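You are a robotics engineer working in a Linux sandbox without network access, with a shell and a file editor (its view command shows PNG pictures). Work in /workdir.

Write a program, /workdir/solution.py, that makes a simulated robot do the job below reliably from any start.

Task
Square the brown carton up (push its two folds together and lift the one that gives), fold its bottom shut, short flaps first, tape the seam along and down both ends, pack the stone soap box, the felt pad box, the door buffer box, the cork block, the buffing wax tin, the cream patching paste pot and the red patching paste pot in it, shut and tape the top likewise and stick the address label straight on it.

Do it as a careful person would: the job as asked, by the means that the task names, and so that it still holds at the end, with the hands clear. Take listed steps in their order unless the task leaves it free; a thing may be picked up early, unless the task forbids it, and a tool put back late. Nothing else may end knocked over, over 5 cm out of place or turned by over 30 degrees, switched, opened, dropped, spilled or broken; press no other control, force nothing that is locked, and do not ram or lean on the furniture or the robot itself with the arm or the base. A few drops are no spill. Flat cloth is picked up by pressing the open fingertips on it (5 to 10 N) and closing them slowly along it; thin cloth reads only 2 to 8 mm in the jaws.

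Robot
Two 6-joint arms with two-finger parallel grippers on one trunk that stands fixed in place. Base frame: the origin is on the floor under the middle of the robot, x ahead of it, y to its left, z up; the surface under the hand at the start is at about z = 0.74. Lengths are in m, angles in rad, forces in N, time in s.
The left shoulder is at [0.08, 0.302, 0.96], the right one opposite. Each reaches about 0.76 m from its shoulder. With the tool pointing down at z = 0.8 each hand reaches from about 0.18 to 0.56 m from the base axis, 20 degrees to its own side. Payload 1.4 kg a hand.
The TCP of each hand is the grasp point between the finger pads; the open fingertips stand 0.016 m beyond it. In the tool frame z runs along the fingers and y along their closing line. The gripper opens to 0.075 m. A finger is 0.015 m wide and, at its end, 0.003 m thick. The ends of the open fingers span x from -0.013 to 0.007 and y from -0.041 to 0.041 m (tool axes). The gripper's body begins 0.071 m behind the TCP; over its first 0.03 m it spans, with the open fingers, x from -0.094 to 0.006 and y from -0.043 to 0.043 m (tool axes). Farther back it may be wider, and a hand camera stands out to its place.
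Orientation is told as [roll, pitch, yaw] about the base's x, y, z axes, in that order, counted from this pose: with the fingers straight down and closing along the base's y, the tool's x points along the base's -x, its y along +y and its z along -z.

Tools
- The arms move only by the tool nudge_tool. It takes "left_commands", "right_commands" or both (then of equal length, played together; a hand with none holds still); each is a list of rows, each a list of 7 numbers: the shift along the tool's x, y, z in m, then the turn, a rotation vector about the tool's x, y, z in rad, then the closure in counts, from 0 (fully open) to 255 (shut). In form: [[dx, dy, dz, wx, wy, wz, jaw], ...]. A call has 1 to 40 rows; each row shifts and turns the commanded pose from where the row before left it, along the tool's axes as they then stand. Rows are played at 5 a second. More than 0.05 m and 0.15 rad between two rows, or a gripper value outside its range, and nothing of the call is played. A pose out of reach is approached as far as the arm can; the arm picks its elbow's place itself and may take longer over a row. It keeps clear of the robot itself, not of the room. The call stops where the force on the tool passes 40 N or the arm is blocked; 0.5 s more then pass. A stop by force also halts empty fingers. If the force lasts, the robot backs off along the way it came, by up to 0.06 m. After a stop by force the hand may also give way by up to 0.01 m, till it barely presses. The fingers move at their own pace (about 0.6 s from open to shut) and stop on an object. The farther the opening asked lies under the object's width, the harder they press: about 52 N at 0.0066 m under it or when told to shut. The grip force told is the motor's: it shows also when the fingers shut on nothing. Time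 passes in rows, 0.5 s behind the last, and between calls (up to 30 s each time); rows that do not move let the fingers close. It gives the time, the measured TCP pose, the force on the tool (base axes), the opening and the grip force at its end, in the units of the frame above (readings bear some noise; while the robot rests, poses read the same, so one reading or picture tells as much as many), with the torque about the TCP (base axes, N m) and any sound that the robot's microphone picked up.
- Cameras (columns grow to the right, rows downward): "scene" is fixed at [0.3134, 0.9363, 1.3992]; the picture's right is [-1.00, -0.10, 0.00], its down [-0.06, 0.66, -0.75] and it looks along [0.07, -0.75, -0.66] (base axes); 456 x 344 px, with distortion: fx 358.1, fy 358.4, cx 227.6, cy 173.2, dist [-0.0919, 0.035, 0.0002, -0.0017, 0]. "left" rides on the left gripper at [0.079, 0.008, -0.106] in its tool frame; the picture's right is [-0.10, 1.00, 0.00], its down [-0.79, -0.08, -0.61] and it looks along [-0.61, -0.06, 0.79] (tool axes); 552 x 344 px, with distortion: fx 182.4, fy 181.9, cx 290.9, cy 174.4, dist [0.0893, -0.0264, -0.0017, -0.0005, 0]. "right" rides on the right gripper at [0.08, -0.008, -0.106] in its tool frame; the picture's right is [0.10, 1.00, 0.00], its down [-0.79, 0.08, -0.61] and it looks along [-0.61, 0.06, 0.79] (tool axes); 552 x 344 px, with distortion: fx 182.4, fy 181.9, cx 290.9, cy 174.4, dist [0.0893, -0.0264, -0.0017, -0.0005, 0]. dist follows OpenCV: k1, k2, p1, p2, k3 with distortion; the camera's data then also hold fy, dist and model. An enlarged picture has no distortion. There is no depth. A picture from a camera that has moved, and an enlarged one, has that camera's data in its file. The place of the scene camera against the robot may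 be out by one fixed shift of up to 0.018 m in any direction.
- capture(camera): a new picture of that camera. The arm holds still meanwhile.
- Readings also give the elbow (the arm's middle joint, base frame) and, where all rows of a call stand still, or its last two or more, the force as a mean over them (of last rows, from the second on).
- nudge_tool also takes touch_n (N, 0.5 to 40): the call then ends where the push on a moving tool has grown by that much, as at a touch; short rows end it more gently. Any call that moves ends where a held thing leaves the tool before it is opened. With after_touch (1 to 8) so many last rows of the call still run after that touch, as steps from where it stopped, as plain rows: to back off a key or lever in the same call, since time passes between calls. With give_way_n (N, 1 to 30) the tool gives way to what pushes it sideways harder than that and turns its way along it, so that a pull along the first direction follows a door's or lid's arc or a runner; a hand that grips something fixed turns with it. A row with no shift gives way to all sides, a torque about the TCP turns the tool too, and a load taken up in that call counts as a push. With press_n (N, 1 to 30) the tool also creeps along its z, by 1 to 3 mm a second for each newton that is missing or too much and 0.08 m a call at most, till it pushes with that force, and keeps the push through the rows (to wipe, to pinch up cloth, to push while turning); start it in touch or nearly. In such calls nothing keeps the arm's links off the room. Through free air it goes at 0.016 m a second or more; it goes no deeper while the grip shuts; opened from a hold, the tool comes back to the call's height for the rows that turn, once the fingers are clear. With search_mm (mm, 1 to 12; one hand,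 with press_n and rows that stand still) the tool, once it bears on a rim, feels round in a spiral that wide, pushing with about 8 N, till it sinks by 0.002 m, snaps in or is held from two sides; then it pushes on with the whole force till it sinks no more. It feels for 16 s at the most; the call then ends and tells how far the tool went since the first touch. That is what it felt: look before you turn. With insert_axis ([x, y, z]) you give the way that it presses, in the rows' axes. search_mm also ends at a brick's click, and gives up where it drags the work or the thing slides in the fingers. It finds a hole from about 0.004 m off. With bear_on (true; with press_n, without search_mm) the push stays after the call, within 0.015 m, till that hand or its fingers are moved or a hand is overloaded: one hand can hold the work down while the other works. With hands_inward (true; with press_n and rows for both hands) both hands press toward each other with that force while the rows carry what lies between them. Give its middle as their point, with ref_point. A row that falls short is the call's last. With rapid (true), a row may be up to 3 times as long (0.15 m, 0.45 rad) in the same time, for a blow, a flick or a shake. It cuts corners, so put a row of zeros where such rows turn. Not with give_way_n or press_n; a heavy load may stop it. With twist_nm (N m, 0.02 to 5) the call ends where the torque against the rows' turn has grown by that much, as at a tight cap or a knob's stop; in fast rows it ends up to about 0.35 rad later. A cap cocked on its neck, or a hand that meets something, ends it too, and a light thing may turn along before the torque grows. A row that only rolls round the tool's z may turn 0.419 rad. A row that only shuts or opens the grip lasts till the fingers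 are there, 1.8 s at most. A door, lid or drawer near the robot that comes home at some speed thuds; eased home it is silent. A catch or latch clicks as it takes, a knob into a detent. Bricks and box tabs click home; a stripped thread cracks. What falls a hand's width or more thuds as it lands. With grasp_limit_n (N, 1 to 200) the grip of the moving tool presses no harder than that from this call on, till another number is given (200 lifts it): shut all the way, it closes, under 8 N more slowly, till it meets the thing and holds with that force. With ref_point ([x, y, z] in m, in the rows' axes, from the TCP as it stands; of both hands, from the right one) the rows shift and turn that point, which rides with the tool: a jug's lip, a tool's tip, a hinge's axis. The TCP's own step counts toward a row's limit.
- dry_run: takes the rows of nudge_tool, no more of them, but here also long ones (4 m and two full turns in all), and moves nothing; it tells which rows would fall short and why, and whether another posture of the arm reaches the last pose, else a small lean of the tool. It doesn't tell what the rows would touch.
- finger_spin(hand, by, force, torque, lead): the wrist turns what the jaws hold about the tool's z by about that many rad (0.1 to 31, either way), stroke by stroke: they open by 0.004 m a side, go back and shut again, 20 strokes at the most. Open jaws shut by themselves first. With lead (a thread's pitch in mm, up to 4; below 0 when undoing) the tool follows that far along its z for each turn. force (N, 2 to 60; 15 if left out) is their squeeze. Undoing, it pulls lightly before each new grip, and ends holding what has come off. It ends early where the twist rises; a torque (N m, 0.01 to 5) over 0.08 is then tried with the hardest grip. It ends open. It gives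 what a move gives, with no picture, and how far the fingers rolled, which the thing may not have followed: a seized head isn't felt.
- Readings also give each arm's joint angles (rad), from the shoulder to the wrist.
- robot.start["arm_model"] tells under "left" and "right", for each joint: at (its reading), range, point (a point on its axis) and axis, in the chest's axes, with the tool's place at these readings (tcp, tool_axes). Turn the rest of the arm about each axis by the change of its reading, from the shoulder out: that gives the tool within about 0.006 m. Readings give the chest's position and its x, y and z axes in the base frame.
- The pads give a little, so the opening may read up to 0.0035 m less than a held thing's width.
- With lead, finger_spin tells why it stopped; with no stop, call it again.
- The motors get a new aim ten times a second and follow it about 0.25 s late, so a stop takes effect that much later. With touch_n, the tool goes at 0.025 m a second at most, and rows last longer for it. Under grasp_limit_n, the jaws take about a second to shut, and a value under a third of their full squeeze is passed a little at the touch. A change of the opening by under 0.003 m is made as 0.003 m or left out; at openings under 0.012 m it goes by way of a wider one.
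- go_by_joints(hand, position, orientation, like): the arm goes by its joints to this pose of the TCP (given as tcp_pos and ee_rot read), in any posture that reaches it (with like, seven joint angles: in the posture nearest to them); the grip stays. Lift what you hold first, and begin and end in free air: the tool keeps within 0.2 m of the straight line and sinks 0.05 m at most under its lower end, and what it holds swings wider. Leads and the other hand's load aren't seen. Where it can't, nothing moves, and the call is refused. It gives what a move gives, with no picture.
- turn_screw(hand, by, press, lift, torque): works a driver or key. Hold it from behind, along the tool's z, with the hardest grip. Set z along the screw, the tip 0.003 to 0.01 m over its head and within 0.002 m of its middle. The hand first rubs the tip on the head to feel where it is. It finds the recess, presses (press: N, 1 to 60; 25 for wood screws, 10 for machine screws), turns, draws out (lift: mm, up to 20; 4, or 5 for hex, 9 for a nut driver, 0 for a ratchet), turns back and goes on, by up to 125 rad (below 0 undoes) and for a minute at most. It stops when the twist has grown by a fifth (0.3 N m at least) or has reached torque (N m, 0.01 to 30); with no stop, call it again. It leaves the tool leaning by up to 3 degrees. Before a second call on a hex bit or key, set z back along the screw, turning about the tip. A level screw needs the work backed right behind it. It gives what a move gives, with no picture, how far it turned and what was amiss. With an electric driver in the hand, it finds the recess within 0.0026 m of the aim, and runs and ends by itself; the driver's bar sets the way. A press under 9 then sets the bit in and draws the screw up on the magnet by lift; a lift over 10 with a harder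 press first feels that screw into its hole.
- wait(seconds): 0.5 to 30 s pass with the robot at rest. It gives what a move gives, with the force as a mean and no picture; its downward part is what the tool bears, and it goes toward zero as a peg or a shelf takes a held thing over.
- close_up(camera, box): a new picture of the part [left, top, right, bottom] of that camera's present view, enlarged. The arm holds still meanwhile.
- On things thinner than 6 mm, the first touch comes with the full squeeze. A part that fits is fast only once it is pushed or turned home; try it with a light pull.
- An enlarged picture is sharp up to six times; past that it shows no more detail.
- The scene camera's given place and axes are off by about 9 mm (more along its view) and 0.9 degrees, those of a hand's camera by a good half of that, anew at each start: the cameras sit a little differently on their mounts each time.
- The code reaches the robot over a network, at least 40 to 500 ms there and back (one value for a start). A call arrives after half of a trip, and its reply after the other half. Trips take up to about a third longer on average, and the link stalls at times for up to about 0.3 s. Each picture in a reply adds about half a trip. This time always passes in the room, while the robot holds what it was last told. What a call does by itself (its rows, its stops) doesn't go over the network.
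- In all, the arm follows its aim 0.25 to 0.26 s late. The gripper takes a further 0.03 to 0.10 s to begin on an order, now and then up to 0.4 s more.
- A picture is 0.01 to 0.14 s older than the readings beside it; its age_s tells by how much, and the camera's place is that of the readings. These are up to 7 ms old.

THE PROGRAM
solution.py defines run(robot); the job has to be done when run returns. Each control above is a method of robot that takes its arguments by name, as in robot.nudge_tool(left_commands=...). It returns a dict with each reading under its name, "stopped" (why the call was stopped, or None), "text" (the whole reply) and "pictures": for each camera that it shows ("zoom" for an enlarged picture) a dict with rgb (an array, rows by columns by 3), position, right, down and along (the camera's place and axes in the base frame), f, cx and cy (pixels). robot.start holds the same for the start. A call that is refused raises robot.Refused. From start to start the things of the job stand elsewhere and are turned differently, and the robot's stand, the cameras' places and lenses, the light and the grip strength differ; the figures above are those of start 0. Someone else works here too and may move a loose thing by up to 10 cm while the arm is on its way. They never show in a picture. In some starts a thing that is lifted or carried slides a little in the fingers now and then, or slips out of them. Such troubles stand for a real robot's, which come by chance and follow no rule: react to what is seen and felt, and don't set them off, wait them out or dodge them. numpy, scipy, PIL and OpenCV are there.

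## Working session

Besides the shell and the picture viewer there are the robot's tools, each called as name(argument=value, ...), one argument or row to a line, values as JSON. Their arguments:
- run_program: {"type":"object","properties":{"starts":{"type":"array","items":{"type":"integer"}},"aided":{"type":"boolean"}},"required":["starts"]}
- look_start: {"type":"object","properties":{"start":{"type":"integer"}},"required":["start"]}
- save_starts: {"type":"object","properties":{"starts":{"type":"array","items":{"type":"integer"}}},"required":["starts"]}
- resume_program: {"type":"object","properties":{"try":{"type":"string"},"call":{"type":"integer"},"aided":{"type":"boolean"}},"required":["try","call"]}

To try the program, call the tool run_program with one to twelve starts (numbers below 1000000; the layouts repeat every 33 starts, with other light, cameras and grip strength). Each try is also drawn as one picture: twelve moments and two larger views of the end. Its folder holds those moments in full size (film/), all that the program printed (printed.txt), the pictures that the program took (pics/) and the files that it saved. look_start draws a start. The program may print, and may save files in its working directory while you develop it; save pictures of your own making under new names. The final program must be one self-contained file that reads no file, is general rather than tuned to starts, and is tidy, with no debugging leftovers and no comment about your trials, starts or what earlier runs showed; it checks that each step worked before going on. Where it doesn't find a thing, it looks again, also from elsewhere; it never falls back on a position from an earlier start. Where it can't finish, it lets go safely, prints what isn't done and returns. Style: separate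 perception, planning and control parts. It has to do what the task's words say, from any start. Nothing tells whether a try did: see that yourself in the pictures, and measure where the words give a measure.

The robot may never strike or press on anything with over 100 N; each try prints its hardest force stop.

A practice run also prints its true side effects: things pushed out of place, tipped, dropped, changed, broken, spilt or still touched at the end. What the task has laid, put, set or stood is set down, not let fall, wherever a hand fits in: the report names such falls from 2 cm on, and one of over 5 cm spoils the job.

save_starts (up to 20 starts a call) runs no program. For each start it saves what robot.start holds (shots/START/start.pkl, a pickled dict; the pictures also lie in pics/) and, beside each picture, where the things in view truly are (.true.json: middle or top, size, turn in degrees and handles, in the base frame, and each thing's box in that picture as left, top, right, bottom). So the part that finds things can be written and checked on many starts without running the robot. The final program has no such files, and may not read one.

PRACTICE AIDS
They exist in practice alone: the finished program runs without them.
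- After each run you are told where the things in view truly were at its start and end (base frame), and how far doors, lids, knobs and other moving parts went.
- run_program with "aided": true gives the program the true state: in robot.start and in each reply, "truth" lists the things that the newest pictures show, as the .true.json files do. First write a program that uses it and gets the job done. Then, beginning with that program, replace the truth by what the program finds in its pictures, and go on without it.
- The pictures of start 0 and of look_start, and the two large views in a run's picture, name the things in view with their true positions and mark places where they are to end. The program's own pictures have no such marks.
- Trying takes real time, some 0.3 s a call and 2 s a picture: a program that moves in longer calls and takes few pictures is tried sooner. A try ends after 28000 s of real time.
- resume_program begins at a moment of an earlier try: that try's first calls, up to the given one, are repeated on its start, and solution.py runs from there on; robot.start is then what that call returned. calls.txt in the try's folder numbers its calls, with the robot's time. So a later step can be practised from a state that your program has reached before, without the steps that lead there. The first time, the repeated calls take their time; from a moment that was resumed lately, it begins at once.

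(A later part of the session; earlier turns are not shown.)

```bash
cd /workdir; cat src/50_planning.py
```

```text
# ======================================================================================================================
# Planning
# ======================================================================================================================

# Postures for the first look round, (x, y, z, pitch, roll, spin) for the left and the right hand.
SURVEY = [
    ((0.36, 0.33, 0.98, 20, 0, 0), (0.36, -0.33, 0.98, 20, 0, 0)),
    ((0.42, 0.13, 0.89, 21, 7, 61), (0.35, -0.28, 0.93, 34, -7, 105)),
    ((0.35, 0.47, 1.0, 26, -8, 129), (0.36, -0.09, 0.9, 26, 3, 117)),
    ((0.44, 0.36, 0.93, 51, -18, 70), (0.45, -0.05, 0.89, 9, -5, 138)),
    ((0.43, 0.44, 0.97, 1, 23, -1), (0.47, 0.01, 0.99, 27, 23, 94)),
    ((0.35, 0.35, 0.96, 11, 42, -56), (0.41, -0.04, 0.92, 14, 30, 107)),
    ((0.49, 0.49, 1.02, 24, -3, -75), (0.52, 0.0, 0.9, 22, 2, 129)),
    ((0.33, 0.33, 0.95, 16, -25, -84), (0.33, -0.04, 0.95, 37, -5, 110)),
    ((0.4, -0.04, 0.98, 13, -23, 16), (0.37, -0.49, 0.99, 15, 9, 33)),
    ((0.33, 0.08, 0.99, 44, 14, -100), (0.42, -0.38, 1.02, 18, 26, -83)),
    ((0.38, 0.09, 0.93, 8, -23, -123), (0.43, -0.47, 0.92, 27, 24, -132)),
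    ((0.48, -0.1, 0.99, 18, -36, -143), (0.39, -0.43, 0.92, 44, 12, -124)),
    ((0.53, 0.17, 1.0, 24, 0, 0), (0.53, -0.2, 1.0, 24, 0, 0)),
    ((0.52, 0.45, 1.0, 25, 0, 0), (0.51, -0.47, 1.0, 25, 0, 0)),
]
LOOKOUTS = [{hand: (np.array([x, y * SIDE[hand], z]), facing(-yaw * SIDE[hand], pitch)) for hand in HANDS}    # facing the carton
            for x, y, z, yaw, pitch in ((0.29, 0.2, 1.03, 52, 38), (0.37, 0.27, 1.03, 72, 40), (0.28, 0.13, 1.1, 35, 30))]
REST = LOOKOUTS[0]
ASIDE = {hand: (np.array([0.36, 0.33 * SIDE[hand], 1.03]), facing(0, 35)) for hand in HANDS}
SEARCH_POINTS = (0.45, 0.42), (0.66, 0.45), (0.66, 0.12), (0.42, 0.08), (0.3, 0.4), (0.5, -0.15)      # for the left hand
PAD, HOLD_DEPTH = np.array([-0.003, 0, 0.006]), 0.009      # the middle of the fingers' hold, and how far under a good's top
FOLD_OPENING, GUN_OPENING, LABEL_OPENING = 0.022, 0.065, 0.04
FOLD_HEIGHT = CARD + END_WALL * sind(2)
OVERBEND, SQUEEZE, TUBE_SQUEEZE = 138, 8, 5
TUBE_STAGGER = 0.005
LABEL_ACROSS = -0.032             # the label's middle from the seam
SEAM_END = HALF_LENGTH + CARD / 2 + ROLLER      # where the roller is on an end wall
FAR_TILT = -49                    # the gun's tilt at the end of the seam

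# For a quarter turn of the carton, by its open end and whether it lies: where the fingertips hold it so that it comes to
# hang the right way up, as (far, up) from its place before the turn and after it.
ROLLS = {('bottom', True): ((-0.039, 0.072), (-0.006, 0.165)), ('bottom', False): ((-0.057, 0.108), (-0.018, 0.135)),
         ('top', True): ((-0.041, 0.07), (-0.008, 0.095))}


class Stations:
    """Where the carton stands for each step: in reach of both arms, between the bench's edge and the leaflet."""

    def __init__(self, bench, front):
        edge = bench.centre[0]
        out, back = np.clip(edge - 0.3, 0, 0.03), np.clip(0.61 - front, 0, 0.03)
        self.flat = Place((0.46 - back, -0.015), 0)
        self.fold = Place((0.42 + out, 0), 14)
        self.tape = {end: Place((0.445 + out / 3 - back / 3, -0.03), yaw) for end, yaw in (('bottom', 49), ('top', 46))}
        self.pack = Place((0.425 + out, 0.03), 25)
        self.lying = self.pack.moved(0, 0.025)
        self.labels = [Place((0.44 + out / 3, 0.07), yaw) for yaw in (5, -15)]
        self.room = Block(Place((0.45, 0.005), 0), 0.24, 0.3, RIM['top'] + FLAP)
        spots = [at_height((x, y), BENCH) for x in np.arange(0.36, 0.62, 0.02) for y in np.arange(0.26, 0.64, 0.02)]
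        self.spots = sorted((spot for spot in spots if bench.inside(spot) > 0.05), key=lambda spot: norm(spot[:2] - (0.42, 0.36)))


def ease(hand, pose):
    """How far a pose is from the arm's limits, or its camera from the robot and the bench; under zero it can't be had."""
    camera = pose[0] + pose[1] @ CAMERA_CUBE
    room = min(TRUNK.distances(camera) - 0.03, SHOULDERS[hand].distances(camera) - 0.03, camera[2] - BENCH - 0.022)
    return min(reach_margin(hand, pose), 10 * room)


def easiest(hand, ways, enough=0.15):
    """The first of these ways (lists of poses) that the arm follows with ease, or else the one it follows best."""
    best, most = None, -np.inf
    for way in ways:
        margin = min(ease(hand, pose) for pose in way)
        if margin > most:
            best, most = way, margin
        if margin > enough:
            break
    return best


def clearances(hand, pose, hull, blocks):
    """How far the arm is from the bench and from each block."""
    middles, radii = arm_balls(hand, pose, hull)
    return np.array([(middles[:, 2] - BENCH - radii).min()] + [(block.distances(middles) - radii).min() for block in blocks])


def homeward(hand, point):
    return unit(at_height(shoulder_of(hand) - point, 0))


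def within_reach(hand, pose):
    """This pose or, where the arm can't take it, one that is turned a little or drawn toward the shoulder."""
    position, axes = pose
    for _ in range(50):
        q = solve_arm(hand, (position, axes))[0]
        reached, axes = chain(hand, np.clip(q, LIMITS[:, 0] + 0.12, LIMITS[:, 1] - 0.12))[2]
        if q[2] < LEAST_BEND + 0.07:
            position = position + homeward(hand, position) * 0.005
        elif norm(reached - position) < 0.002:
            break
    return reached, axes


def clear_way(hand, start, goal, hull, blocks):
    """Poses to swing through, the goal last, so that the arm and what it holds pass the blocks."""
    wanted = np.minimum(0.02, np.minimum(clearances(hand, start, hull, blocks), clearances(hand, goal, hull, blocks))) - 0.003
    inward = homeward(hand, (start[0] + goal[0]) / 2)
    detours = [Z * up + inward * back + cross(Z, inward) * side for up in (0, 0.04, 0.08, 0.13, 0.2, 0.27)
               for back in (0, 0.05, 0.11) for side in (0, 0.08, -0.08)]
    best, most = None, -np.inf
    for detour in sorted(detours, key=norm):
        lifted = [within_reach(hand, shifted(end, detour)) for end in (start, goal)]
        for way in ([lifted[0], goal], [lifted[1], goal], [*lifted, goal]) if detour.any() else ([goal],):
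            room = np.inf
            for pose in (pose for a, b in zip([start] + way, way) for pose in swing_poses(hand, a, b, 0.025, 0.135)):
                room = min(room, (clearances(hand, pose, hull, blocks) - wanted).min())
                if room <= most:
                    break
            if room > most:
                best, most = way, room
            if most >= 0:
                return best
    return best


def backed(pose, by):
    return pose[0] - pose[1][:, 2] * by, pose[1]


def drag_way(hand, start, end):
    """Shut fingertips on the flat carton, from one place of it to another."""
    along = 0.135 if hand == 'left' else -0.095
    places = [start.toward(end, part) for part in np.linspace(0, 1, 8)]
    return easiest(hand, ([with_point(place.at(along, 0, FLAT_TOP), facing(place.yaw, pitch, -roll * SIDE[hand]))
                           for place in places] for pitch in (0, -10, 10, 20, 30) for roll in (15, 25)))


def fold_stop(flat, lean=35):
    """The left hand's shut fingertips on the bench, just beside the left fold."""
    return with_point(flat.at(FLAT_HALF + 0.008, 0, BENCH), facing(flat.yaw, 0, -lean), TIP + Y * 0.003)


def fold_way(flat, rise):
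    """The right hand's pose for each angle of the end walls: one fingertip at the right fold, one over the top."""
    def pose(angle, pitch):
        fold = flat.at(END_WALL * (1 - cosd(angle)) - FLAT_HALF, 0, BENCH + CARD + END_WALL * sind(angle) + rise)
        axes = facing(flat.yaw, np.interp(angle, [30, 100], [0, pitch]), np.interp(angle, [20, 70], [28, 19]))
        return with_point(fold - Z * np.interp(angle, [2, 30], [0, 0.002]), axes, TIP - Y * FOLD_OPENING / 2)

    pitches = (0, 10, 20, 30, 40)
    margins = [min(reach_margin('right', pose(angle, pitch)) for angle in (60, 90, 120, 145)) for pitch in pitches]
    pitch = pitches[int(np.argmax(np.minimum(margins, 0.2)))]
    return lambda angle: pose(angle, pitch)


def clamp_ways(steps):
    """Both hands' ways to carry the carton clamped by its end walls; each step is a place and a height between them.

    Only a corner of each hand's shut fingertips touches, so that the carton swings freely on them."""
    def pose(hand, place, height, pitch, lean, spin):
        inward, ahead = -SIDE[hand] * place.left, place.far * cosd(pitch) + Z * sind(pitch)
        axes = pointing(place.far * sind(pitch) - Z * cosd(pitch) + inward * tand(lean), inward * tand(spin) - ahead)
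        point = place.at(SIDE[hand] * (HALF_LENGTH + CARD / 2 + FINGER_END[1]), 0, BENCH + height)
        return with_point(point, axes, TIP + X * FINGER_END[0])

    def way(hand, *slant):
        return easiest(hand, ([pose(hand, *step, pitch, *slant) for step in steps] for pitch in (15, 25, 5, 35, -5, 45, 55, 62)), 0.2)

    return {hand: easiest(hand, (way(hand, *slant) for slant in ((28, 18), (28, 12), (24, 10), (20, 7))), 0.01) for hand in HANDS}


def carry_steps(start, first, end, last, top):
    """Up from the first height to the top one, across, and down to the last."""
    across = 2 + int(max(norm(end.centre - start.centre) / 0.012, abs(wrap(end.yaw - start.yaw)) / 4))
    return ([(start, height) for height in np.arange(first, top, 0.008)] +
            [(start.toward(end, part), top) for part in np.linspace(0, 1, across)] +
            [(end, height) for height in (top, top, *np.arange(top, last - 0.002, -0.005))])


def slide_steps(carton, end):
    """Bottom up, the carton hangs by its walls' upper edges. Top up, it is held low and the arms only ease its weight."""
    height = RIM[carton.end] - BENCH - (0.017 if carton.end == 'bottom' else 0.04)
    return carry_steps(carton.place, height, end, height, height + 0.02)


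def roll_steps(carton, end):
    (far, first), (far_after, last) = ROLLS[carton.end, carton.lying]
    return carry_steps(carton.place.moved(0, far), first, end.moved(0, far_after), last, np.hypot(first, last) + 0.02)


class Flap:
    """How one hand's shut fingertips turn a flap, inward (sense 1) or outward, from the angle that it rests at to a peak.

    The left hand takes the left short flap and the far long one. Each hand reaches in from its own side with its camera
    outward: that way it fits between the long flaps."""

    def __init__(self, hand, carton, rim, short, rest, peak):
        self.short, self.rest, self.sense, self.full_turn = short, rest, np.sign(peak - rest), abs(peak - rest)
        self.aimed, self.effort = 0.0, 1.0
        self.end, self.aside = carton.left * SIDE[hand], carton.far
        if short:
            self.outward, self.hinge = self.end, carton.at(HALF_LENGTH * SIDE[hand], 0.02, rim - SHORT_DROP)
        else:
            self.outward, self.hinge = carton.far * SIDE[hand], carton.at(0, HALF_WIDTH * SIDE[hand], rim)
            if hand == 'right':
                self.end, self.aside = -carton.far, -carton.left

    def touch(self, turn):
        """The hand's pose on the flap turned that far, and the push that usually bends it on from there."""
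        angle = self.rest + self.sense * turn
        lean, skew = (np.interp(angle, [90, 150], [38, 24]), 18) if self.short else (57, -12)
        axes = pointing(-Z - self.end * tand(lean) + self.aside * tand(skew), self.end)
        up, out = Z * cosd(angle) - self.outward * sind(angle), self.outward * cosd(angle) + Z * sind(angle)
        again = self.rest * self.sense > 15                  # a crease that has been bent that way before is springy for longer
        radius = np.interp(angle, [30, 150], [0.06, 0.054]) if self.short else 0.055 if again else 0.06
        point, face, lever = self.hinge + up * radius, out * self.sense, radius
        if self.sense * angle < 0 and self.sense > 0:
            point, face, lever = self.hinge + up * FLAP - Z * (FLAP - radius), self.outward, radius * cosd(angle / 2)
        elif self.sense < 0:
            point = point + face * (FLAP - radius) * tand(max(0, lean + angle))
        corner = np.clip(-0.02 * face @ axes, -FINGER_END, FINGER_END)
        shares = ([0, 38], [0, 0.9]) if again else ([0, 10, 22, 35, 70, 150], [0, 0.7, 1, 1, 0.82, 0.66])
        moment = np.interp(turn, *shares) * (0.29 if self.short else 0.45)
        slant = 0 if self.short else np.interp(angle, [20, 50], [0, 0.15])      # keeps the fingertips from sliding to the hinge
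        return with_point(point + face * CARD / 2, axes, TIP + corner), (up * slant - face) * moment / lever * self.effort

    def turn_at(self, tip):
        """How far the flap is turned, from where the fingertips have got to."""
        position, axes = self.touch(self.aimed)[0]
        there, meant = (np.degrees(np.arctan2((self.hinge - point) @ self.outward, point[2] - self.hinge[2]))
                        for point in (tip, position + axes @ TIP))
        return self.aimed + self.sense * wrap(there - meant)


class Brace(Flap):
    """While one long flap is turned alone, the other hand pushes back on the opposite wall, lest the carton slide."""

    def __init__(self, hand, carton, rim, flap):
        super().__init__(hand, carton, rim, False, 0, flap.full_turn)
        self.flap = flap

    def touch(self, turn):
        return shifted(super().touch(0)[0], -Z * 0.07), -self.outward * 0.8 * max(0, self.flap.touch(turn)[1] @ self.outward)

    def turn_at(self, tip):
        return self.aimed


class Grasp:
    """The left hand on a good. The good squares itself to the jaws as they shut, so that roll and askew don't last.

    turn is from the good's length to the hand's heading, and shift is along that from its middle to the fingers."""

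    def __init__(self, good, turn, pitch, shift, roll=0.0, askew=0.0):
        self.good, self.turn, self.pitch, self.shift, self.roll, self.askew = good, turn, pitch, shift, roll, askew
        self.span = good.length if turn % 180 == 90 else good.width
        self.spare = (good.length + good.width - self.span - self.span * tand(abs(askew))) / 2 - abs(shift)      # to its end
        self.opening = min(OPEN, self.span / cosd(askew) + 0.014 * tand(abs(askew)) + 0.02)

    def taking(self, place):
        point = at_height(place.centre + heading(place.yaw + self.turn) * self.shift, BENCH + self.good.height - HOLD_DEPTH)
        return with_point(point, facing(place.yaw + self.turn + self.askew, self.pitch, self.roll), PAD)

    def corners(self):
        """The held good's outline at its foot and its top, in tool axes."""
        place = Place(ZERO, 0)
        position, axes = Grasp(self.good, self.turn, self.pitch, self.shift).taking(place)
        return (np.vstack([self.good.outline(place, BENCH + z) for z in (0, self.good.height)]) - position) @ axes

    def hull(self):
        corners = self.corners()[::6 if self.good.round else 1]
        return np.column_stack([corners + 0.2 * (corners.mean(0) - corners), np.full(len(corners), 0.01)])

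    def setting(self, point, yaw, pitch, roll=0.0):
        """The hand's pose that has the good over a point, and its lowest edge level with it."""
        axes = facing(yaw, pitch, roll)
        position = with_point(point + heading(yaw) * self.shift, axes, PAD)[0]
        return at_height(position, point[2] - (self.corners() @ axes[2]).min()), axes


class Slot:
    """Where a good goes in the open carton, and how the hand has to lean to fit in there."""

    def __init__(self, along, across, floor, pitch, roll, shift=0.0, on=None):
        self.along, self.across, self.floor, self.pitch, self.roll, self.shift = along, across, floor, pitch, roll, shift
        self.on = on

    def place(self, carton):
        return Place(carton.at(self.along, self.across + 0.017 * sind(self.roll)), carton.yaw - 90)

    def way(self, carton, grasp):
        """From over the flaps into the carton, sideways over the other goods, and straight down to the slot."""
        def pose(part, z, pitch):
            return grasp.setting(carton.at(self.along * (0.6 + 0.4 * part), self.across * (0.5 + 0.5 * part), z),
                                 carton.yaw - 90, pitch, self.roll * (0.5 + 0.5 * part))

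        return [easiest('left', ([pose(0, RIM['top'] + FLAP + 0.015, pitch)] for pitch in max(self.pitch, 5) + np.arange(0, 30, 5)))[0],
                pose(0.1, self.floor + 0.075, np.clip(self.pitch, 0, 28)), pose(0.9, self.floor + 0.038, self.pitch),
                pose(1, self.floor + 0.006, self.pitch), pose(1, self.floor, self.pitch)]


# The ends hold only low things: the short flaps swing far down into them as they are folded.
SLOTS = {SOAP: Slot(-0.067, -0.035, BENCH + 0.007, 27, -15, -0.009), CORK: Slot(-0.07, 0.036, BENCH + 0.007, 30, 15, -0.01),
         FELT: Slot(0.018, -0.037, BENCH + 0.006, 6, -14, 0.009), TIN: Slot(0.002, 0.034, BENCH + 0.004, 5, 17),
         BUFFERS: Slot(0.071, 0.032, BENCH + 0.007, -9, 13, 0.012),
         CREAM_POT: Slot(0.01, -0.035, BENCH + 0.037, 12, -14, on=FELT), RED_POT: Slot(0.001, 0.033, BENCH + 0.034, 12, 14, on=TIN)}


def hover(hand, pose):
    """A little over a pose, and nearer where the arm wouldn't reach that."""
    return easiest(hand, ([shifted(pose, Z * 0.035 + homeward(hand, pose[0]) * back)] for back in (0, 0.006, 0.012, 0.018)), 0.09)[0]


def fits(pose, opening, blocks, leeway=0.0):
    """Whether the left hand can come down to this pose between the blocks."""
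    if ease('left', pose) < (0.04 if pose[1][2, 2] > -0.7 else 0.08) - 10 * leeway:
        return False
    middles, radii = arm_balls('left', pose, hand_hull(opening))
    return all((block.distances(middles) - radii).min() > 0.001 - leeway for block in blocks)


def find_grasp(good, place, blocks, to_pack):
    """The plainest grasp that fits: one that suits the good's slot, or else any that lifts it. None if there is none."""
    slot, radial = SLOTS[good], bearing(place.centre - shoulder_of('left'))
    if to_pack:
        leans = [(slot.pitch + off, slot.shift, abs(off) / 8) for off in (0, 6, 12, 17, -6, -12)]
    else:
        leans = [(pitch, shift, abs(pitch - 15) / 20 - shift * 60) for pitch in range(0, 54, 4)
                 for shift in (0, -0.15 * good.length, -0.3 * good.length)[:3 - 2 * good.round]]
    if good.round:
        turns = [(radial - place.yaw + off, 0, abs(off) / 90) for off in range(-105, 120, 15)]
    else:
        turns = [(turn, askew, abs(askew) / 12 + abs(wrap(place.yaw + turn - radial)) / 180 + (turn % 180) / 60)
                 for turn in range(0, 360, 180 if to_pack or good.length > 0.065 else 90)
                 for askew in ((0, 15, -15, 30, -30) if turn % 180 == 0 else (0,))
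                 if abs(wrap(place.yaw + turn + askew - radial)) < 115]
    choices = sorted((lean[2] + turn[2] + abs(roll) / 8, turn[0], *lean[:2], roll, turn[1])
                     for lean in leans for turn in turns for roll in ((0, 8, -8) if to_pack else (0, 8, -8, 16, -16)))
    for _, *choice in choices:
        grasp = Grasp(good, *choice)
        if (to_pack or grasp.spare > 0.006) and fits(grasp.taking(place), grasp.opening, blocks):
            return grasp
    return None


def tug_way(good, place, blocks):
    """Shut fingertips on the top of a good that is too far off to be taken, and on toward the shoulder. None if they don't fit."""
    inward = homeward('left', place.centre)
    top = at_height(place.centre + inward * 0.005, BENCH + good.height)
    for pitch, spin in itertools.product(range(55, 80, 5), (90, -90)):
        pose = with_point(top, facing(bearing(-inward), pitch, 0, spin))
        way = [shifted(pose, Z * 0.025 + inward * 0.005), pose, shifted(pose, inward * 0.06)]
        if all(fits(pose, 0, blocks, -0.003) and clearances('left', pose, hand_hull(0), [])[0] > 0.005 for pose in way):
            return way
    return None


def find_spot(grasp, spots, blocks, later_blocks, to_pack):
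    """Where on the bench to set a held good down: its place and the hand's pose. None if no spot will do.

    With to_pack it has to be ready for its slot there, once the later blocks stand too."""
    good = grasp.good
    pitch = grasp.pitch - np.clip(grasp.pitch - SLOTS[good].pitch, -8, 8)
    for spot in spots:
        radial = bearing(spot - shoulder_of('left'))
        for off in (0, 35, -35, 70, -70):
            place = Place(spot, radial + off - grasp.turn)
            outline = np.vstack([good.outline(place, BENCH), spot])
            if any(block.level_distances(outline).min() < 0.022 for block in blocks + later_blocks):
                continue
            pose = grasp.setting(spot, radial + off, pitch)
            if fits(pose, grasp.span + 0.02, blocks) and (not to_pack or fits(
                    Grasp(good, 0 if grasp.turn % 180 == 90 else grasp.turn, SLOTS[good].pitch + 6, SLOTS[good].shift).taking(place),
                    good.width + 0.02, blocks + later_blocks)):
                return place, pose
    return None


def handle_pose(gun, to_work, seat=(0, 0)):
    """The hand on the lying gun's handle: as it comes, or the other way round, as it has to be to work the gun.

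    seat is how far the gun has slid out along its handle, and how many degrees it droops in the fingers."""
    grip = (WORK_GRIP if to_work else CARRY_GRIP) - seat[0]
    return gun.at(HANDLE_LEFT, grip, HANDLE_HEIGHT), facing(gun.yaw, 10 * to_work + seat[1], 0, 180 * to_work)


def on_gun(left, far, to_work, seat=(0, 0)):
    """A point of the held gun's middle plane, in tool axes."""
    gun = Place(ZERO, 0)
    position, axes = handle_pose(gun, to_work, seat)
    return axes.T @ (gun.at(left, far, GUN_HEIGHT) - position)


def gun_hull(to_work):
    balls = [(*point, 0.026) for point in circle(0.029)[::3]] + [(-0.045, 0.06, 0.022), (-0.057, 0.1, 0.02), (HANDLE_LEFT, -0.178, 0.014)]
    return np.array([(*on_gun(left, far, to_work), radius) for left, far, radius in balls])


def find_gun_spot(bench, blocks):
    """A place right of the work where the gun lies so that the hand can take it either way round. None if there is none."""
    outline = [*circle(ROLL)[::2], (-0.071, 0.118), (-0.048, 0.118), (-0.071, 0.06), (-0.045, -0.06), (-0.039, -0.12),
               (-0.015, -0.12), (-0.039, -0.19), (-0.015, -0.19)]
    spots = [Place((x, y), yaw) for x in np.arange(0.26, 0.6, 0.015) for y in np.arange(-0.66, -0.34, 0.015) for yaw in range(20, 101, 10)]
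    spots.sort(key=lambda spot: norm(spot.centre[:2] - (0.42, -0.42)) + abs(spot.yaw - 65) / 500)
    for room in (0.03, 0.02, 0.01):
        for spot in spots:
            points = np.array([spot.at(*point) for point in outline])
            if (points[:, 1].max() > -0.29 or bench.inside(spot.centre) < 0.03 + room or
                    min(block.level_distances(points).min() for block in blocks) < room):
                continue
            poses = [shifted(handle_pose(spot, to_work), Z * up) for to_work in (False, True) for up in (0, 0.09)]
            if all(ease('right', pose) > 7 * room and clearances('right', pose, hand_hull(GUN_OPENING), blocks).min() > 0.003
                   for pose in poses):
                return spot
    return None


class Seam:
    """The hand's poses that have the gun's roller on a carton's seam, or in line with it.

    along is toward the carton's left, height is over its top, and tilt is the gun's from straight down toward that left."""

    def __init__(self, carton, seat):
        self.carton, self.top = carton.place, RIM[carton.end] + CARD / 2
        self.roller, self.grip = on_gun(*ROLLER_AT, True, seat), handle_pose(Place(ZERO, 0), True, seat)[1]

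    def pose(self, along, height, tilt):
        ahead = -Z * cosd(tilt) + self.carton.left * sind(tilt)
        gun = np.column_stack([ahead, cross(ahead, self.carton.far), -self.carton.far])
        return with_point(self.carton.at(along, 0, self.top + height), gun @ self.grip, self.roller)

    def roller_at(self, pose):
        """The roller's along and height with the hand at this pose."""
        roller = pose[0] + pose[1] @ self.roller
        return (roller - self.carton.centre) @ self.carton.left, roller[2] - self.top

    def wall_tilt(self):
        """Down the wall that the tape ends on: as great as the arm allows, to keep the blade off that wall."""
        return next((tilt for tilt in (-58, -55, -52) if ease('right', self.pose(0.135, -TAIL, tilt)) > 0.03), FAR_TILT)


def seam_pose(carton, along, z):
    """The left hand's open fingertips on both long flaps."""
    def pose(lean):
        return with_point(carton.at(along, 0, z), pointing(-Z - carton.left * tand(lean), carton.left))

    return easiest('left', ([pose(lean)] for lean in (30, 25, 20, 15, 10, 0)))[0]


def steady_pose(carton, z):
    """The left hand's shut fingertips on the shut carton's far flap, with the arm low and out of the gun's way."""
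    return easiest('left', ([with_point(carton.at(0.045, 0.051, z + 0.003), facing(yaw, 75, 0, 90))]
                            for yaw in (-90, -82, -75, -65)))[0]


def peel_way(label, tilt, skew):
    """The right hand's way to the label's free end, and on with it off the feeder.

    skew is how far the fingers are turned in the plane of the pinched end."""
    pose = with_point(label.at(0, 0.013 - LABEL_LENGTH / 2, FEEDER_TOP),
                      pointing(label.far * cosd(tilt) - Z * sind(tilt), label.left) @ about_y(rad(skew)))
    return [backed(pose, 0.045), pose] + [shifted(pose, (Z - label.far / 2) * up) for up in (0.02, 0.06, 0.12)]


def lay_way(carton, skew):
    """The right hand's way that sets the hanging label's end on the near top flap, and lays the rest down from there."""
    axes, free = pointing(carton.left * cosd(32) - Z * sind(32), -carton.far) @ about_y(rad(skew)), LABEL_LENGTH - 0.012
    way = [with_point(carton.at(LABEL_LENGTH / 2 - free * cosd(angle), LABEL_ACROSS, RIM['top'] + CARD / 2 + free * sind(angle)), axes)
           for angle in np.linspace(43, 4, 13)]
    return [shifted(way[0], Z * 0.03)] + way


def label_plan(label, cartons):
    """Which of these places of the carton, and which tilt and skew, let the right hand both take the label and lay it."""
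    def margin(carton, tilt, skew):
        return min(ease('right', pose) for pose in peel_way(label, tilt, skew) + lay_way(carton, skew))

    plans = [(carton, tilt, skew) for skew in (0, 15, -15, 30, -30) for carton in cartons for tilt in (40, 48, 55, 32, 62)]
    return max(plans, key=lambda plan: min(margin(*plan), 0.1))


def rub_pose(carton, along, up, lean):
    """The left hand's fingertips over the label."""
    return with_point(carton.at(along, LABEL_ACROSS, RIM['top'] + CARD / 2 + up), pointing(-Z - carton.left * tand(lean), carton.left))


def view_pose(point, axes, distance):
    """The hand's pose, with these axes, that has a point in the free middle of its camera's view."""
    return with_point(point, axes, CAMERA + distance * np.array([-sind(10), 0, cosd(10)]))


def view_poses(hand, point, distance, pitch):
    """Poses from which the hand's camera sees a point from different sides."""
    radial = bearing(point - shoulder_of(hand))
    return [easiest(hand, ([within_reach(hand, view_pose(point, facing(radial + turn, pitch - steeper), distance))]
                           for steeper in (0, 12, 24, 36, 48)), 0.11)[0] for turn in (0, -40, 40)]


def end_view(carton):
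    """The pose from which the right hand's camera sees the seam and the end wall that faces away from the robot."""
    return within_reach('right', with_point(carton.at(-HALF_LENGTH - 0.12, -0.22, BENCH + 0.27), facing(carton.yaw - 5, 38), CAMERA))
```

```bash
cd /workdir; cat src/60_job.py
```

```text
# ======================================================================================================================
# The job
# ======================================================================================================================

class Hold:
    """What a hand holds, balls that cover it, and how it was taken: its place, the hand's pose and its opening."""

    def __init__(self, thing, hull, place, pose, opening):
        self.thing, self.hull, self.place, self.pose, self.opening = thing, hull, place, pose, opening


class Hands:
    """The single moves of the job. Each raises Stopped where the robot is halted."""

    def __init__(self, rig):
        self.rig = rig
        self.blocks = {}      # what stands on the bench
        self.held = {}        # the Hold of each hand that has one
        self.fold_rise = 0.0  # how much higher than reckoned the fingertip has to be to catch the flat carton's fold

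    def travel(self, hand, pose, opening=None):
        """A path through free air to this pose, round the things on the bench. Open fingers shut only once on their way."""
        path = self.rig.path(hand)
        before = path.opening
        hull = hand_hull(max(path.opening, opening or 0, self.rig.width(hand)))
        if hand in self.held:
            hull = np.vstack([hull, self.held[hand].hull])
        for via in clear_way(hand, path.pose, pose, hull, [TRUNK, *self.blocks.values()]):
            path.swing(via, opening=opening, push=ZERO)
        for i, (via, asked, push) in enumerate(path.rows[:-3][:3]):
            path.rows[i] = via, max(asked, before), push
        return path

    def go(self, opening=None, **poses):
        """Through free air to these poses, starting anew where the way is cut short."""
        for tries_left in (2, 1, 0):
            try:
                return self.rig.play(*[self.travel(hand, pose, opening) for hand, pose in poses.items()])
            except Stopped as stop:
                if isinstance(stop, Dropped) or not tries_left:
                    raise

    def emptied(self, hand):
        self.rig.arms[hand].carried, self.rig.arms[hand].push_point = [], TIP
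        return self.held.pop(hand, None)

    def set_down(self, hand, pose):
        """Set what a hand holds down with the hand at this pose, and let go of it."""
        rig = self.rig
        self.go(**{hand: hover(hand, pose)})
        rig.settle(hand, tolerance=0.003)
        rig.play(rig.path(hand).line(pose, step=0.008))
        opening = self.emptied(hand).opening
        rig.play(rig.path(hand).hold(2).hold(3, opening=opening).line(hover(hand, hover(hand, pose)), step=0.02))

    def back_off(self):
        """After a stop: ease all pushes, let go of the carton, and draw the hands back from it."""
        rig = self.rig
        for hand in HANDS:
            path = rig.path(hand)
            pinching = hand not in self.held and path.opening < rig.width(hand) - 0.001
            path.hold(3, push=ZERO, opening=0.04 if pinching else None)
            if path.pose[0][2] < 1.0:
                path.line(within_reach(hand, shifted(backed(path.pose, 0.03), Z * 0.03)), step=0.012)
            try:
                rig.play(path, grasp_limit_n=FULL_GRIP)
            except Stopped:
                continue

    def drag_flat(self, start, end):
        rig = self.rig
        paths = []
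        for hand in HANDS:
            way = drag_way(hand, start, end)
            path = rig.path(hand).line(shifted(way[0], Z * 0.012)).line(way[0], rows=2).hold(2, push=-Z * 5)
            for pose in way[1:]:
                path.line(pose, rows=1 + int(norm(end.centre - start.centre) / 0.1))
            paths.append(path.hold().hold(push=ZERO).by(Z * 0.06))
        rig.play(*paths)

    def to_left_fold(self, flat, lean=35):
        """The left hand's path that stands its fingertips on the bench there, as a stop."""
        stop = fold_stop(flat, lean)
        return self.travel('left', shifted(stop, Z * 0.04), 0).line(stop, rows=4).hold(2, push=-Z * 3)

    def push_folds(self, flat):
        """Push the folds together and lift the right one half way. Returns its poses by angle, or None if it didn't give.

        A fingertip that is too high rides over the fold, and one that is too low only meets the wall under it."""
        rig = self.rig
        beside = shifted(fold_way(flat, -FOLD_HEIGHT)(2), -flat.left * 0.014)

        def span():
            return norm(rig.tip('left') - rig.tip('right'))

        rig.play(self.to_left_fold(flat.moved(0.006)),
                 self.travel('right', shifted(beside, Z * 0.04), FOLD_OPENING).line(beside, rows=4).hold(2, push=-Z * 5))
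        rise = np.clip(rig.miss('right')[2], -0.006, 0.004) + 0.0015 + self.fold_rise
        at_fold = fold_way(flat.moved(0.018), rise)
        rig.play(rig.path('right').hold(push=ZERO).line(shifted(at_fold(2), -flat.left * 0.03), rows=2)
                 .by(flat.left * 0.004, rows=2))
        rig.settle('right', tolerance=0.001)
        rig.play(rig.path('right').line(shifted(at_fold(2), flat.left * 0.014), rows=9))
        rig.play(rig.path('left').hold(3, push=-Z * 2 - flat.left * 7),
                 rig.path('right').line(at_fold(2), rows=3, push=flat.left * 7))
        flat_span, gave, farther = span(), False, rig.miss('right') @ flat.left
        if flat_span > 2 * FLAT_HALF - 0.035:
            at_fold = fold_way(flat.moved(0.018 + farther / 2), rise)
            left, right = rig.path('left'), rig.path('right')
            for angle, squeeze in ((2, 14), (2, 21), (3, 28), (4, 30), (6, 30), (8, 28), (10, 24), (12, 20), (14, 17),
                                   (17, 14), (21, 11), (25, 9), (30, 8), (35, 7), (40, 7), (45, 7)):
                left.hold(push=-Z * 2 - flat.left * squeeze)
                right.through([at_fold(angle)], push=flat.left * squeeze - Z * np.interp(angle, [10, 40], [0, 2]))
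            rig.play(left, right)
            gave = 0.014 < flat_span - span() < 0.04
        if gave:
            return at_fold
        self.fold_rise += 0.0009 if span() > 2 * FLAT_HALF - 0.035 else -0.0013
        rig.play(rig.path('left').hold(8, push=ZERO).by(flat.left * 0.01 + Z * 0.04),
                 rig.path('right').line(shifted(at_fold(4), -flat.left * 0.005), rows=8, push=ZERO).by(-flat.left * 0.02)
                 .by(Z * 0.04))
        return None

    def take_folds(self, start, flat, angle):
        """Push a tube whose end walls have sprung back to that angle to the flat carton's place, and raise them again."""
        rig = self.rig
        rig.play(self.to_left_fold(start, np.interp(angle, [30, 70], [12, 35]))
                 .line(fold_stop(flat), step=0.008, turn=0.06, rows=3, push=-(Z + flat.left) * 2))
        flat = flat.moved(rig.miss('left') @ flat.left)
        at_fold = fold_way(flat.moved(0.012), -0.006)
        beside = shifted(at_fold(angle), -flat.left * 0.015)
        rig.play(rig.path('left').line(fold_stop(flat), rows=2, push=-Z * 3), self.travel('right', shifted(beside, Z * 0.04), FOLD_OPENING))
        rig.settle('right')
        rig.play(rig.path('right').line(beside, rows=5).hold(3, push=-Z * 2).line(at_fold(angle), rows=5, push=(flat.left - Z) * 2))
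        self.raise_walls(flat, at_fold, angle, angle)

    def raise_walls(self, flat, at_fold, first, rest=0):
        """Go on from the first angle until the walls stand; take the left hand away and hold them past square to set the creases."""
        rig = self.rig
        left, right = rig.path('left'), rig.path('right')
        for angle in np.linspace(first, 92, int((92 - first) / 5) + 2)[1:]:
            squeeze = max(2, np.interp(angle, [10, 21, 30, 45, 60, 90], [20, 11, 8, 6, 4, 2.5]) * min(1, (angle - rest) / 20))
            left.hold(push=-Z * 2 - flat.left * squeeze)
            right.through([at_fold(angle)], push=flat.left * squeeze - Z * np.interp(angle, [40, 75, 90], [2, 5.5, 9]))
        rig.play(left, right)
        rig.play(rig.path('left').by(flat.left * 0.015 + Z * 0.01, rows=3, push=ZERO).by(flat.left * 0.06 + Z * 0.14))
        rig.play(rig.path('right').through([at_fold(angle) for angle in np.linspace(96, OVERBEND, 10)], push=-Z * 4))
        rig.wait(15)
        right = rig.path('right').through([at_fold(angle) for angle in np.linspace(OVERBEND, 100, 8)], push=-Z * 2)
        rig.play(right.hold(2, push=ZERO).by(Z * 0.03 - flat.left * 0.02, step=0.012))

    def clamp(self, carton, steps):
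        """Take the carton by its end walls between the fingertips of both hands, and move it through the steps.

        An open tube shears unless it is squeezed lightly, by fingertips that are just opposite each other."""
        rig = self.rig
        ways = clamp_ways(steps)
        outward = {hand: carton.place.left * SIDE[hand] for hand in HANDS}
        squeeze, across = TUBE_SQUEEZE if carton.is_tube() else SQUEEZE, Z if carton.lying else carton.place.far
        self.go(0, **{hand: within_reach(hand, shifted(ways[hand][0], outward[hand] * 0.03 + Z * 0.05)) for hand in HANDS})
        rig.play(*[rig.path(hand).line(shifted(ways[hand][0], outward[hand] * 0.015)) for hand in HANDS])
        rig.settle(*HANDS)
        allowance = 0.0
        for tries_left in (2, 1, 0):
            first = {hand: shifted(ways[hand][0], across * allowance * SIDE[hand]) for hand in HANDS}
            rig.play(*[rig.path(hand).line(first[hand], rows=3).hold(4, push=-outward[hand] * squeeze) for hand in HANDS])
            uneven = (rig.miss('right') - rig.miss('left')) @ across - 2 * allowance - TUBE_STAGGER
            if abs(uneven) < 0.003 or not tries_left or not carton.is_tube():
                break
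            allowance += uneven * 0.4
            rig.play(*[rig.path(hand).hold(2, push=ZERO).by(outward[hand] * 0.015, rows=3) for hand in HANDS])
        paths = {hand: rig.path(hand) for hand in HANDS}
        for left, right in zip(ways['left'][1:], ways['right'][1:]):
            inward = unit(right[0] + right[1] @ TIP - left[0] - left[1] @ TIP) * squeeze
            paths['left'].through([left], push=inward)
            paths['right'].through([right], push=-inward)
        for hand, path in paths.items():
            path.hold(2).hold(3, push=ZERO).by(steps[-1][0].left * SIDE[hand] * 0.018, rows=3)
            path.line(within_reach(hand, shifted(path.pose, Z * 0.06 + steps[-1][0].left * SIDE[hand] * 0.007)))
        rig.play(*paths.values())

    def fold_pair(self, carton, short, peak, seconds):
        """Both hands bend two opposite flaps together, so that their pushes cancel, and hold them to set the creases.

        Of long flaps that rest unevenly, only the one that is behind is bent."""
        rig = self.rig
        rests = [carton.angles[name] for name in (SHORT_FLAPS if short else LONG_FLAPS)]
        flaps = {hand: Flap(hand, carton.place, RIM[carton.end], short, min(rests) if peak > 0 else max(rests), peak) for hand in HANDS}
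        if not short and np.ptp(rests) > 12:
            behind, ahead = (HANDS[i] for i in np.argsort(rests))
            flaps[ahead] = Brace(ahead, carton.place, RIM[carton.end], flaps[behind])
        first = {hand: shifted(flap.touch(0)[0], flap.outward * flap.sense * 0.018) for hand, flap in flaps.items()}
        self.go(0, **{hand: shifted(first[hand], Z * 0.045) for hand in HANDS})
        rig.play(*[rig.path(hand).line(first[hand]) for hand in HANDS])
        rig.settle(*HANDS)
        rig.play(*[rig.path(hand).line(flaps[hand].touch(0)[0], rows=3) for hand in HANDS])
        self.bend(flaps, 28 if short else 15, 6 if peak > 120 else 10)
        rig.wait(seconds)
        back = np.linspace(0, 70 if peak > 120 else 45, 10)[1:]
        rig.play(*[self.along(hand, flap, np.maximum(flap.aimed - back, 0), np.linspace(0.6, 0, 9) ** 2).by(Z * 0.06)
                   for hand, flap in flaps.items()])

    def along(self, hand, flap, turns, shares):
        """The hand's path with its flap through these turns, with these shares of the push that bends it."""
        path = self.rig.path(hand)
        for turn, share in zip(turns, shares):
            pose, push = flap.touch(turn)
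            path.through([pose], push=push * share)
        return path

    def bend(self, flaps, lead, slack):
        """Turn flaps to their peak, never aiming more than lead ahead of the slower one.

        The arms are much softer than the creases are even, so each push is adjusted to how far its flap has come."""
        last = min(flap.full_turn for flap in flaps.values())
        aimed, target, progress = 0, 20, []
        for _ in range(20):
            turns = np.linspace(aimed, target, int(abs(target - aimed) / 5) + 2)[1:]
            self.rig.play(*[self.along(hand, flap, turns, np.ones(len(turns))) for hand, flap in flaps.items()])
            aimed, reached = target, {}
            for hand, flap in flaps.items():
                flap.aimed = aimed
                reached[hand] = flap.turn_at(self.rig.tip(hand))
            behind = min(reached.values())
            progress.append(behind)
            if (aimed == last and behind > last - slack) or (len(progress) > 5 and behind < progress[-6] + 3):
                return
            for hand, flap in flaps.items():
                flap.effort = np.clip(flap.effort + 0.012 * (aimed - reached[hand]), 0.5, 1.7)
            target = np.clip(behind + (15 if behind < 45 else lead), aimed, last)

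    def tug(self, way):
        rig = self.rig
        self.go(0, left=way[0])
        rig.settle('left')
        path = rig.path('left').line(way[1], rows=4).hold(4, push=-Z * 5).line(way[2], step=0.006)
        rig.play(path.hold(2).hold(3, push=ZERO).by(Z * 0.04, rows=3))

    def lift_good(self, grasp, place, rise):
        """From just over it, with the hand that much higher than it reads. Returns whether the good is in the hand."""
        rig = self.rig
        pose = shifted(grasp.taking(place), -Z * rise)
        for stage in (shifted(pose, Z * 0.025), pose):
            rig.play(rig.path('left').line(stage, step=0.01))
            rig.settle('left', tolerance=0.003)
        rig.play(rig.path('left').hold(6, opening=0), grasp_limit_n=30)
        if abs(rig.width('left') - grasp.span) > 0.007:
            rig.play(rig.path('left').hold(3, opening=OPEN).by(Z * 0.025, rows=2).line(hover('left', hover('left', pose))))
            return False
        self.held['left'] = Hold(grasp.good, grasp.hull(), place, pose, min(OPEN, grasp.span + 0.02))
        rig.arms['left'].carried = [(Z * GOOD_WEIGHT, TIP)]
        rig.play(rig.path('left').line(hover('left', hover('left', pose)), rows=5))
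        return True

    def put_in(self, grasp, carton):
        rig = self.rig
        way = SLOTS[grasp.good].way(carton, grasp)
        self.go(left=way[0])
        rig.play(rig.path('left').line(way[1], step=0.02))
        rig.settle('left')
        path = rig.path('left')
        for pose in way[2:]:
            path.line(pose, step=0.01, turn=0.06)
        rig.play(path.hold(2))
        self.emptied('left')
        path = rig.path('left').hold(3, opening=grasp.span + 0.009).line(backed(way[-1], 0.02), rows=3)
        for pose in way[-3::-1]:
            path.line(pose, step=0.02)
        rig.play(path)

    def grip_gun(self, gun, to_work):
        """From over it. Returns whether the gun is in the hand."""
        rig = self.rig
        pose = handle_pose(gun, to_work)
        rig.play(rig.path('right').line(shifted(pose, Z * 0.045)))
        rig.settle('right')
        rig.play(rig.path('right').line(pose, step=0.015).hold(3, opening=0), grasp_limit_n=FULL_GRIP)
        if abs(rig.width('right') - 0.022) > 0.005:
            rig.play(rig.path('right').hold(3, opening=GUN_OPENING).by(Z * 0.09))
            return False
        self.held['right'] = Hold('gun', gun_hull(to_work), gun, pose, GUN_OPENING)
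        return True

    def lift_gun(self, to_work):
        self.rig.arms['right'].carried = [(Z * GUN_WEIGHT, on_gun(-0.01, 0, to_work))]
        self.rig.play(self.rig.path('right').by(Z * 0.04, rows=5))

    def ready_gun(self, seam):
        """The gun's roller beside the right wall, and the left hand over the long flaps."""
        rig = self.rig
        rig.play(self.travel('left', seam_pose(seam.carton, 0.07, seam.top + 0.07), 0.05),
                 self.travel('right', seam.pose(-SEAM_END - 0.03, -TAIL, 0)))
        rig.settle(*HANDS)

    def run_tape(self, seam):
        """Up the right wall, along the seam and down the left wall.

        The tape only sticks where the roller bears on it, so the left hand holds the flaps down and the carton still."""
        rig, carton, top = self.rig, seam.carton, seam.top
        rig.arms['right'].push_point = seam.roller

        def roll(*stations):
            """Through stations (along, height, tilt, push along, push down). Returns where the roller is."""
            path = rig.path('right')
            for *station, push, down in stations:
                path.line(seam.pose(*station), step=0.008, turn=0.06, push=carton.left * push - Z * down)
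            rig.play(path)
            return seam.roller_at(rig.pose('right'))

        rig.play(rig.path('left').line(seam_pose(carton, 0.07, top + 0.04)).line(seam_pose(carton, 0.07, top), rows=8, push=-Z * 14))
        wall, _ = roll(*[(-SEAM_END, -TAIL, 0, push, 0) for push in (0, 3, 6)])
        wall, _ = roll((wall, -0.014, 0, 6, 0), (wall, -0.008, 0, 3, 0), (wall, -0.004, 0, 0.5, 0))
        _, level = roll((wall, 0.014, 0, 0, 0), (wall + 0.02, 0.015, 0, 0, 0), (wall + 0.02, ROLLER, 0, 0, 4),
                        (wall + 0.022, ROLLER, 0, 0.5, 8))
        _, level = roll((wall + 0.05, level, 0, 1, 9), (-0.03, level, 0, 1, 10))
        steady = steady_pose(carton, top)
        rig.play(rig.path('left').hold(3, push=ZERO).line(backed(rig.arms['left'].goal, 0.04), opening=0)
                 .swing(shifted(steady, Z * 0.04)).line(steady, rows=4).hold(5, push=-Z * 20))
        wall, tilt = wall + 2 * SEAM_END, seam.wall_tilt()
        _, level = roll((0.03, level, -18, 0.5, 9), (wall - 0.04, level, FAR_TILT, 0.5, 8))
        roll((wall - 0.024, level, FAR_TILT, 0, 7))
        roll((wall - 0.024, level, FAR_TILT, 0, 2), (wall - 0.024, level, FAR_TILT, 0, 0), (wall, level, tilt, 0, 0),
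             (wall + 0.002, level - 0.02, tilt, 0, 1))
        wall, _ = roll((wall, level - 0.02, tilt, -3, 1), (wall, level - 0.02, tilt, -6, 1))
        roll((wall, level - ROLLER - TAIL, tilt, -6, 1))
        roll((wall, level - ROLLER - TAIL, tilt, -2, 0), (wall + 0.01, level - ROLLER - TAIL, tilt, 0, 0))
        rig.play(rig.path('right').line(seam.pose(wall + 0.01, 0.05, -15), step=0.015).line(seam.pose(0, 0.08, 0)))
        rig.play(rig.path('left').hold(3, push=ZERO).by(Z * 0.03).line(backed(shifted(steady, Z * 0.03), 0.06)),
                 rig.path('right').line(seam.pose(-0.15, 0.09, 5)))

    def peel_label(self, label, way):
        rig = self.rig
        self.go(LABEL_OPENING, right=way[0])
        rig.settle('right')
        rig.play(rig.path('right').line(way[1], step=0.01))
        rig.settle('right')
        rig.play(rig.path('right').hold(6, opening=0), grasp_limit_n=20)
        self.held['right'] = Hold('label', np.array([[0, 0, 0.06, 0.04], [0, 0, 0.1, 0.04]]), label, way[1], LABEL_OPENING)
        rig.play(rig.path('right').line(way[2], rows=6).line(way[3], rows=8).line(way[4], rows=8))

    def press_label(self, carton, *alongs):
        """The left hand's fingertips press the label on at one place after another, and stay at the last."""
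        path = self.rig.path('left')
        for along in alongs:
            if path.push.any():
                path.hold(2, push=ZERO).by(Z * 0.008, rows=2)
            path.line(rub_pose(carton, along, 0.008, 20), rows=2).line(rub_pose(carton, along, 0, 20), rows=2).hold(3, push=-Z * 8)
        self.rig.play(path)

    def lay_label(self, carton, way):
        """The right hand lays the label down; the left one presses it on and holds it while the right one lets go."""
        rig = self.rig
        rig.play(self.travel('right', way[0]), self.travel('left', rub_pose(carton, 0.11, 0.08, 20), LABEL_OPENING))
        rig.settle(*HANDS)
        try:
            rig.play(rig.path('right').line(way[1], rows=5).through(way[2:]))
            self.press_label(carton, 0.045, 0.022, 0, 0.02)
        finally:
            self.emptied('right')
            path = rig.path('right').hold(3, opening=0.014).by(Z * 0.005, rows=2).by(Z * 0.004 - carton.left * 0.04, rows=8)
            rig.play(path.line(within_reach('right', shifted(path.pose, (Z - carton.left) * 0.05))), grasp_limit_n=FULL_GRIP)

    def rub_label(self, carton):
        rig = self.rig
        self.go(LABEL_OPENING, left=rub_pose(carton, 0.02, 0.025, 20), right=ASIDE['right'])
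        self.press_label(carton, -0.012, -0.03, -0.048)
        path = rig.path('left').hold(2, push=ZERO).by(Z * 0.008, rows=2)
        path.line(rub_pose(carton, -0.052, 0.008, 55)).by(-Z * 0.008, rows=2).hold(2, push=-Z * 7)
        rig.play(path.line(rub_pose(carton, 0.052, 0, 55), step=0.005).hold(2, push=ZERO).by(Z * 0.06))
```

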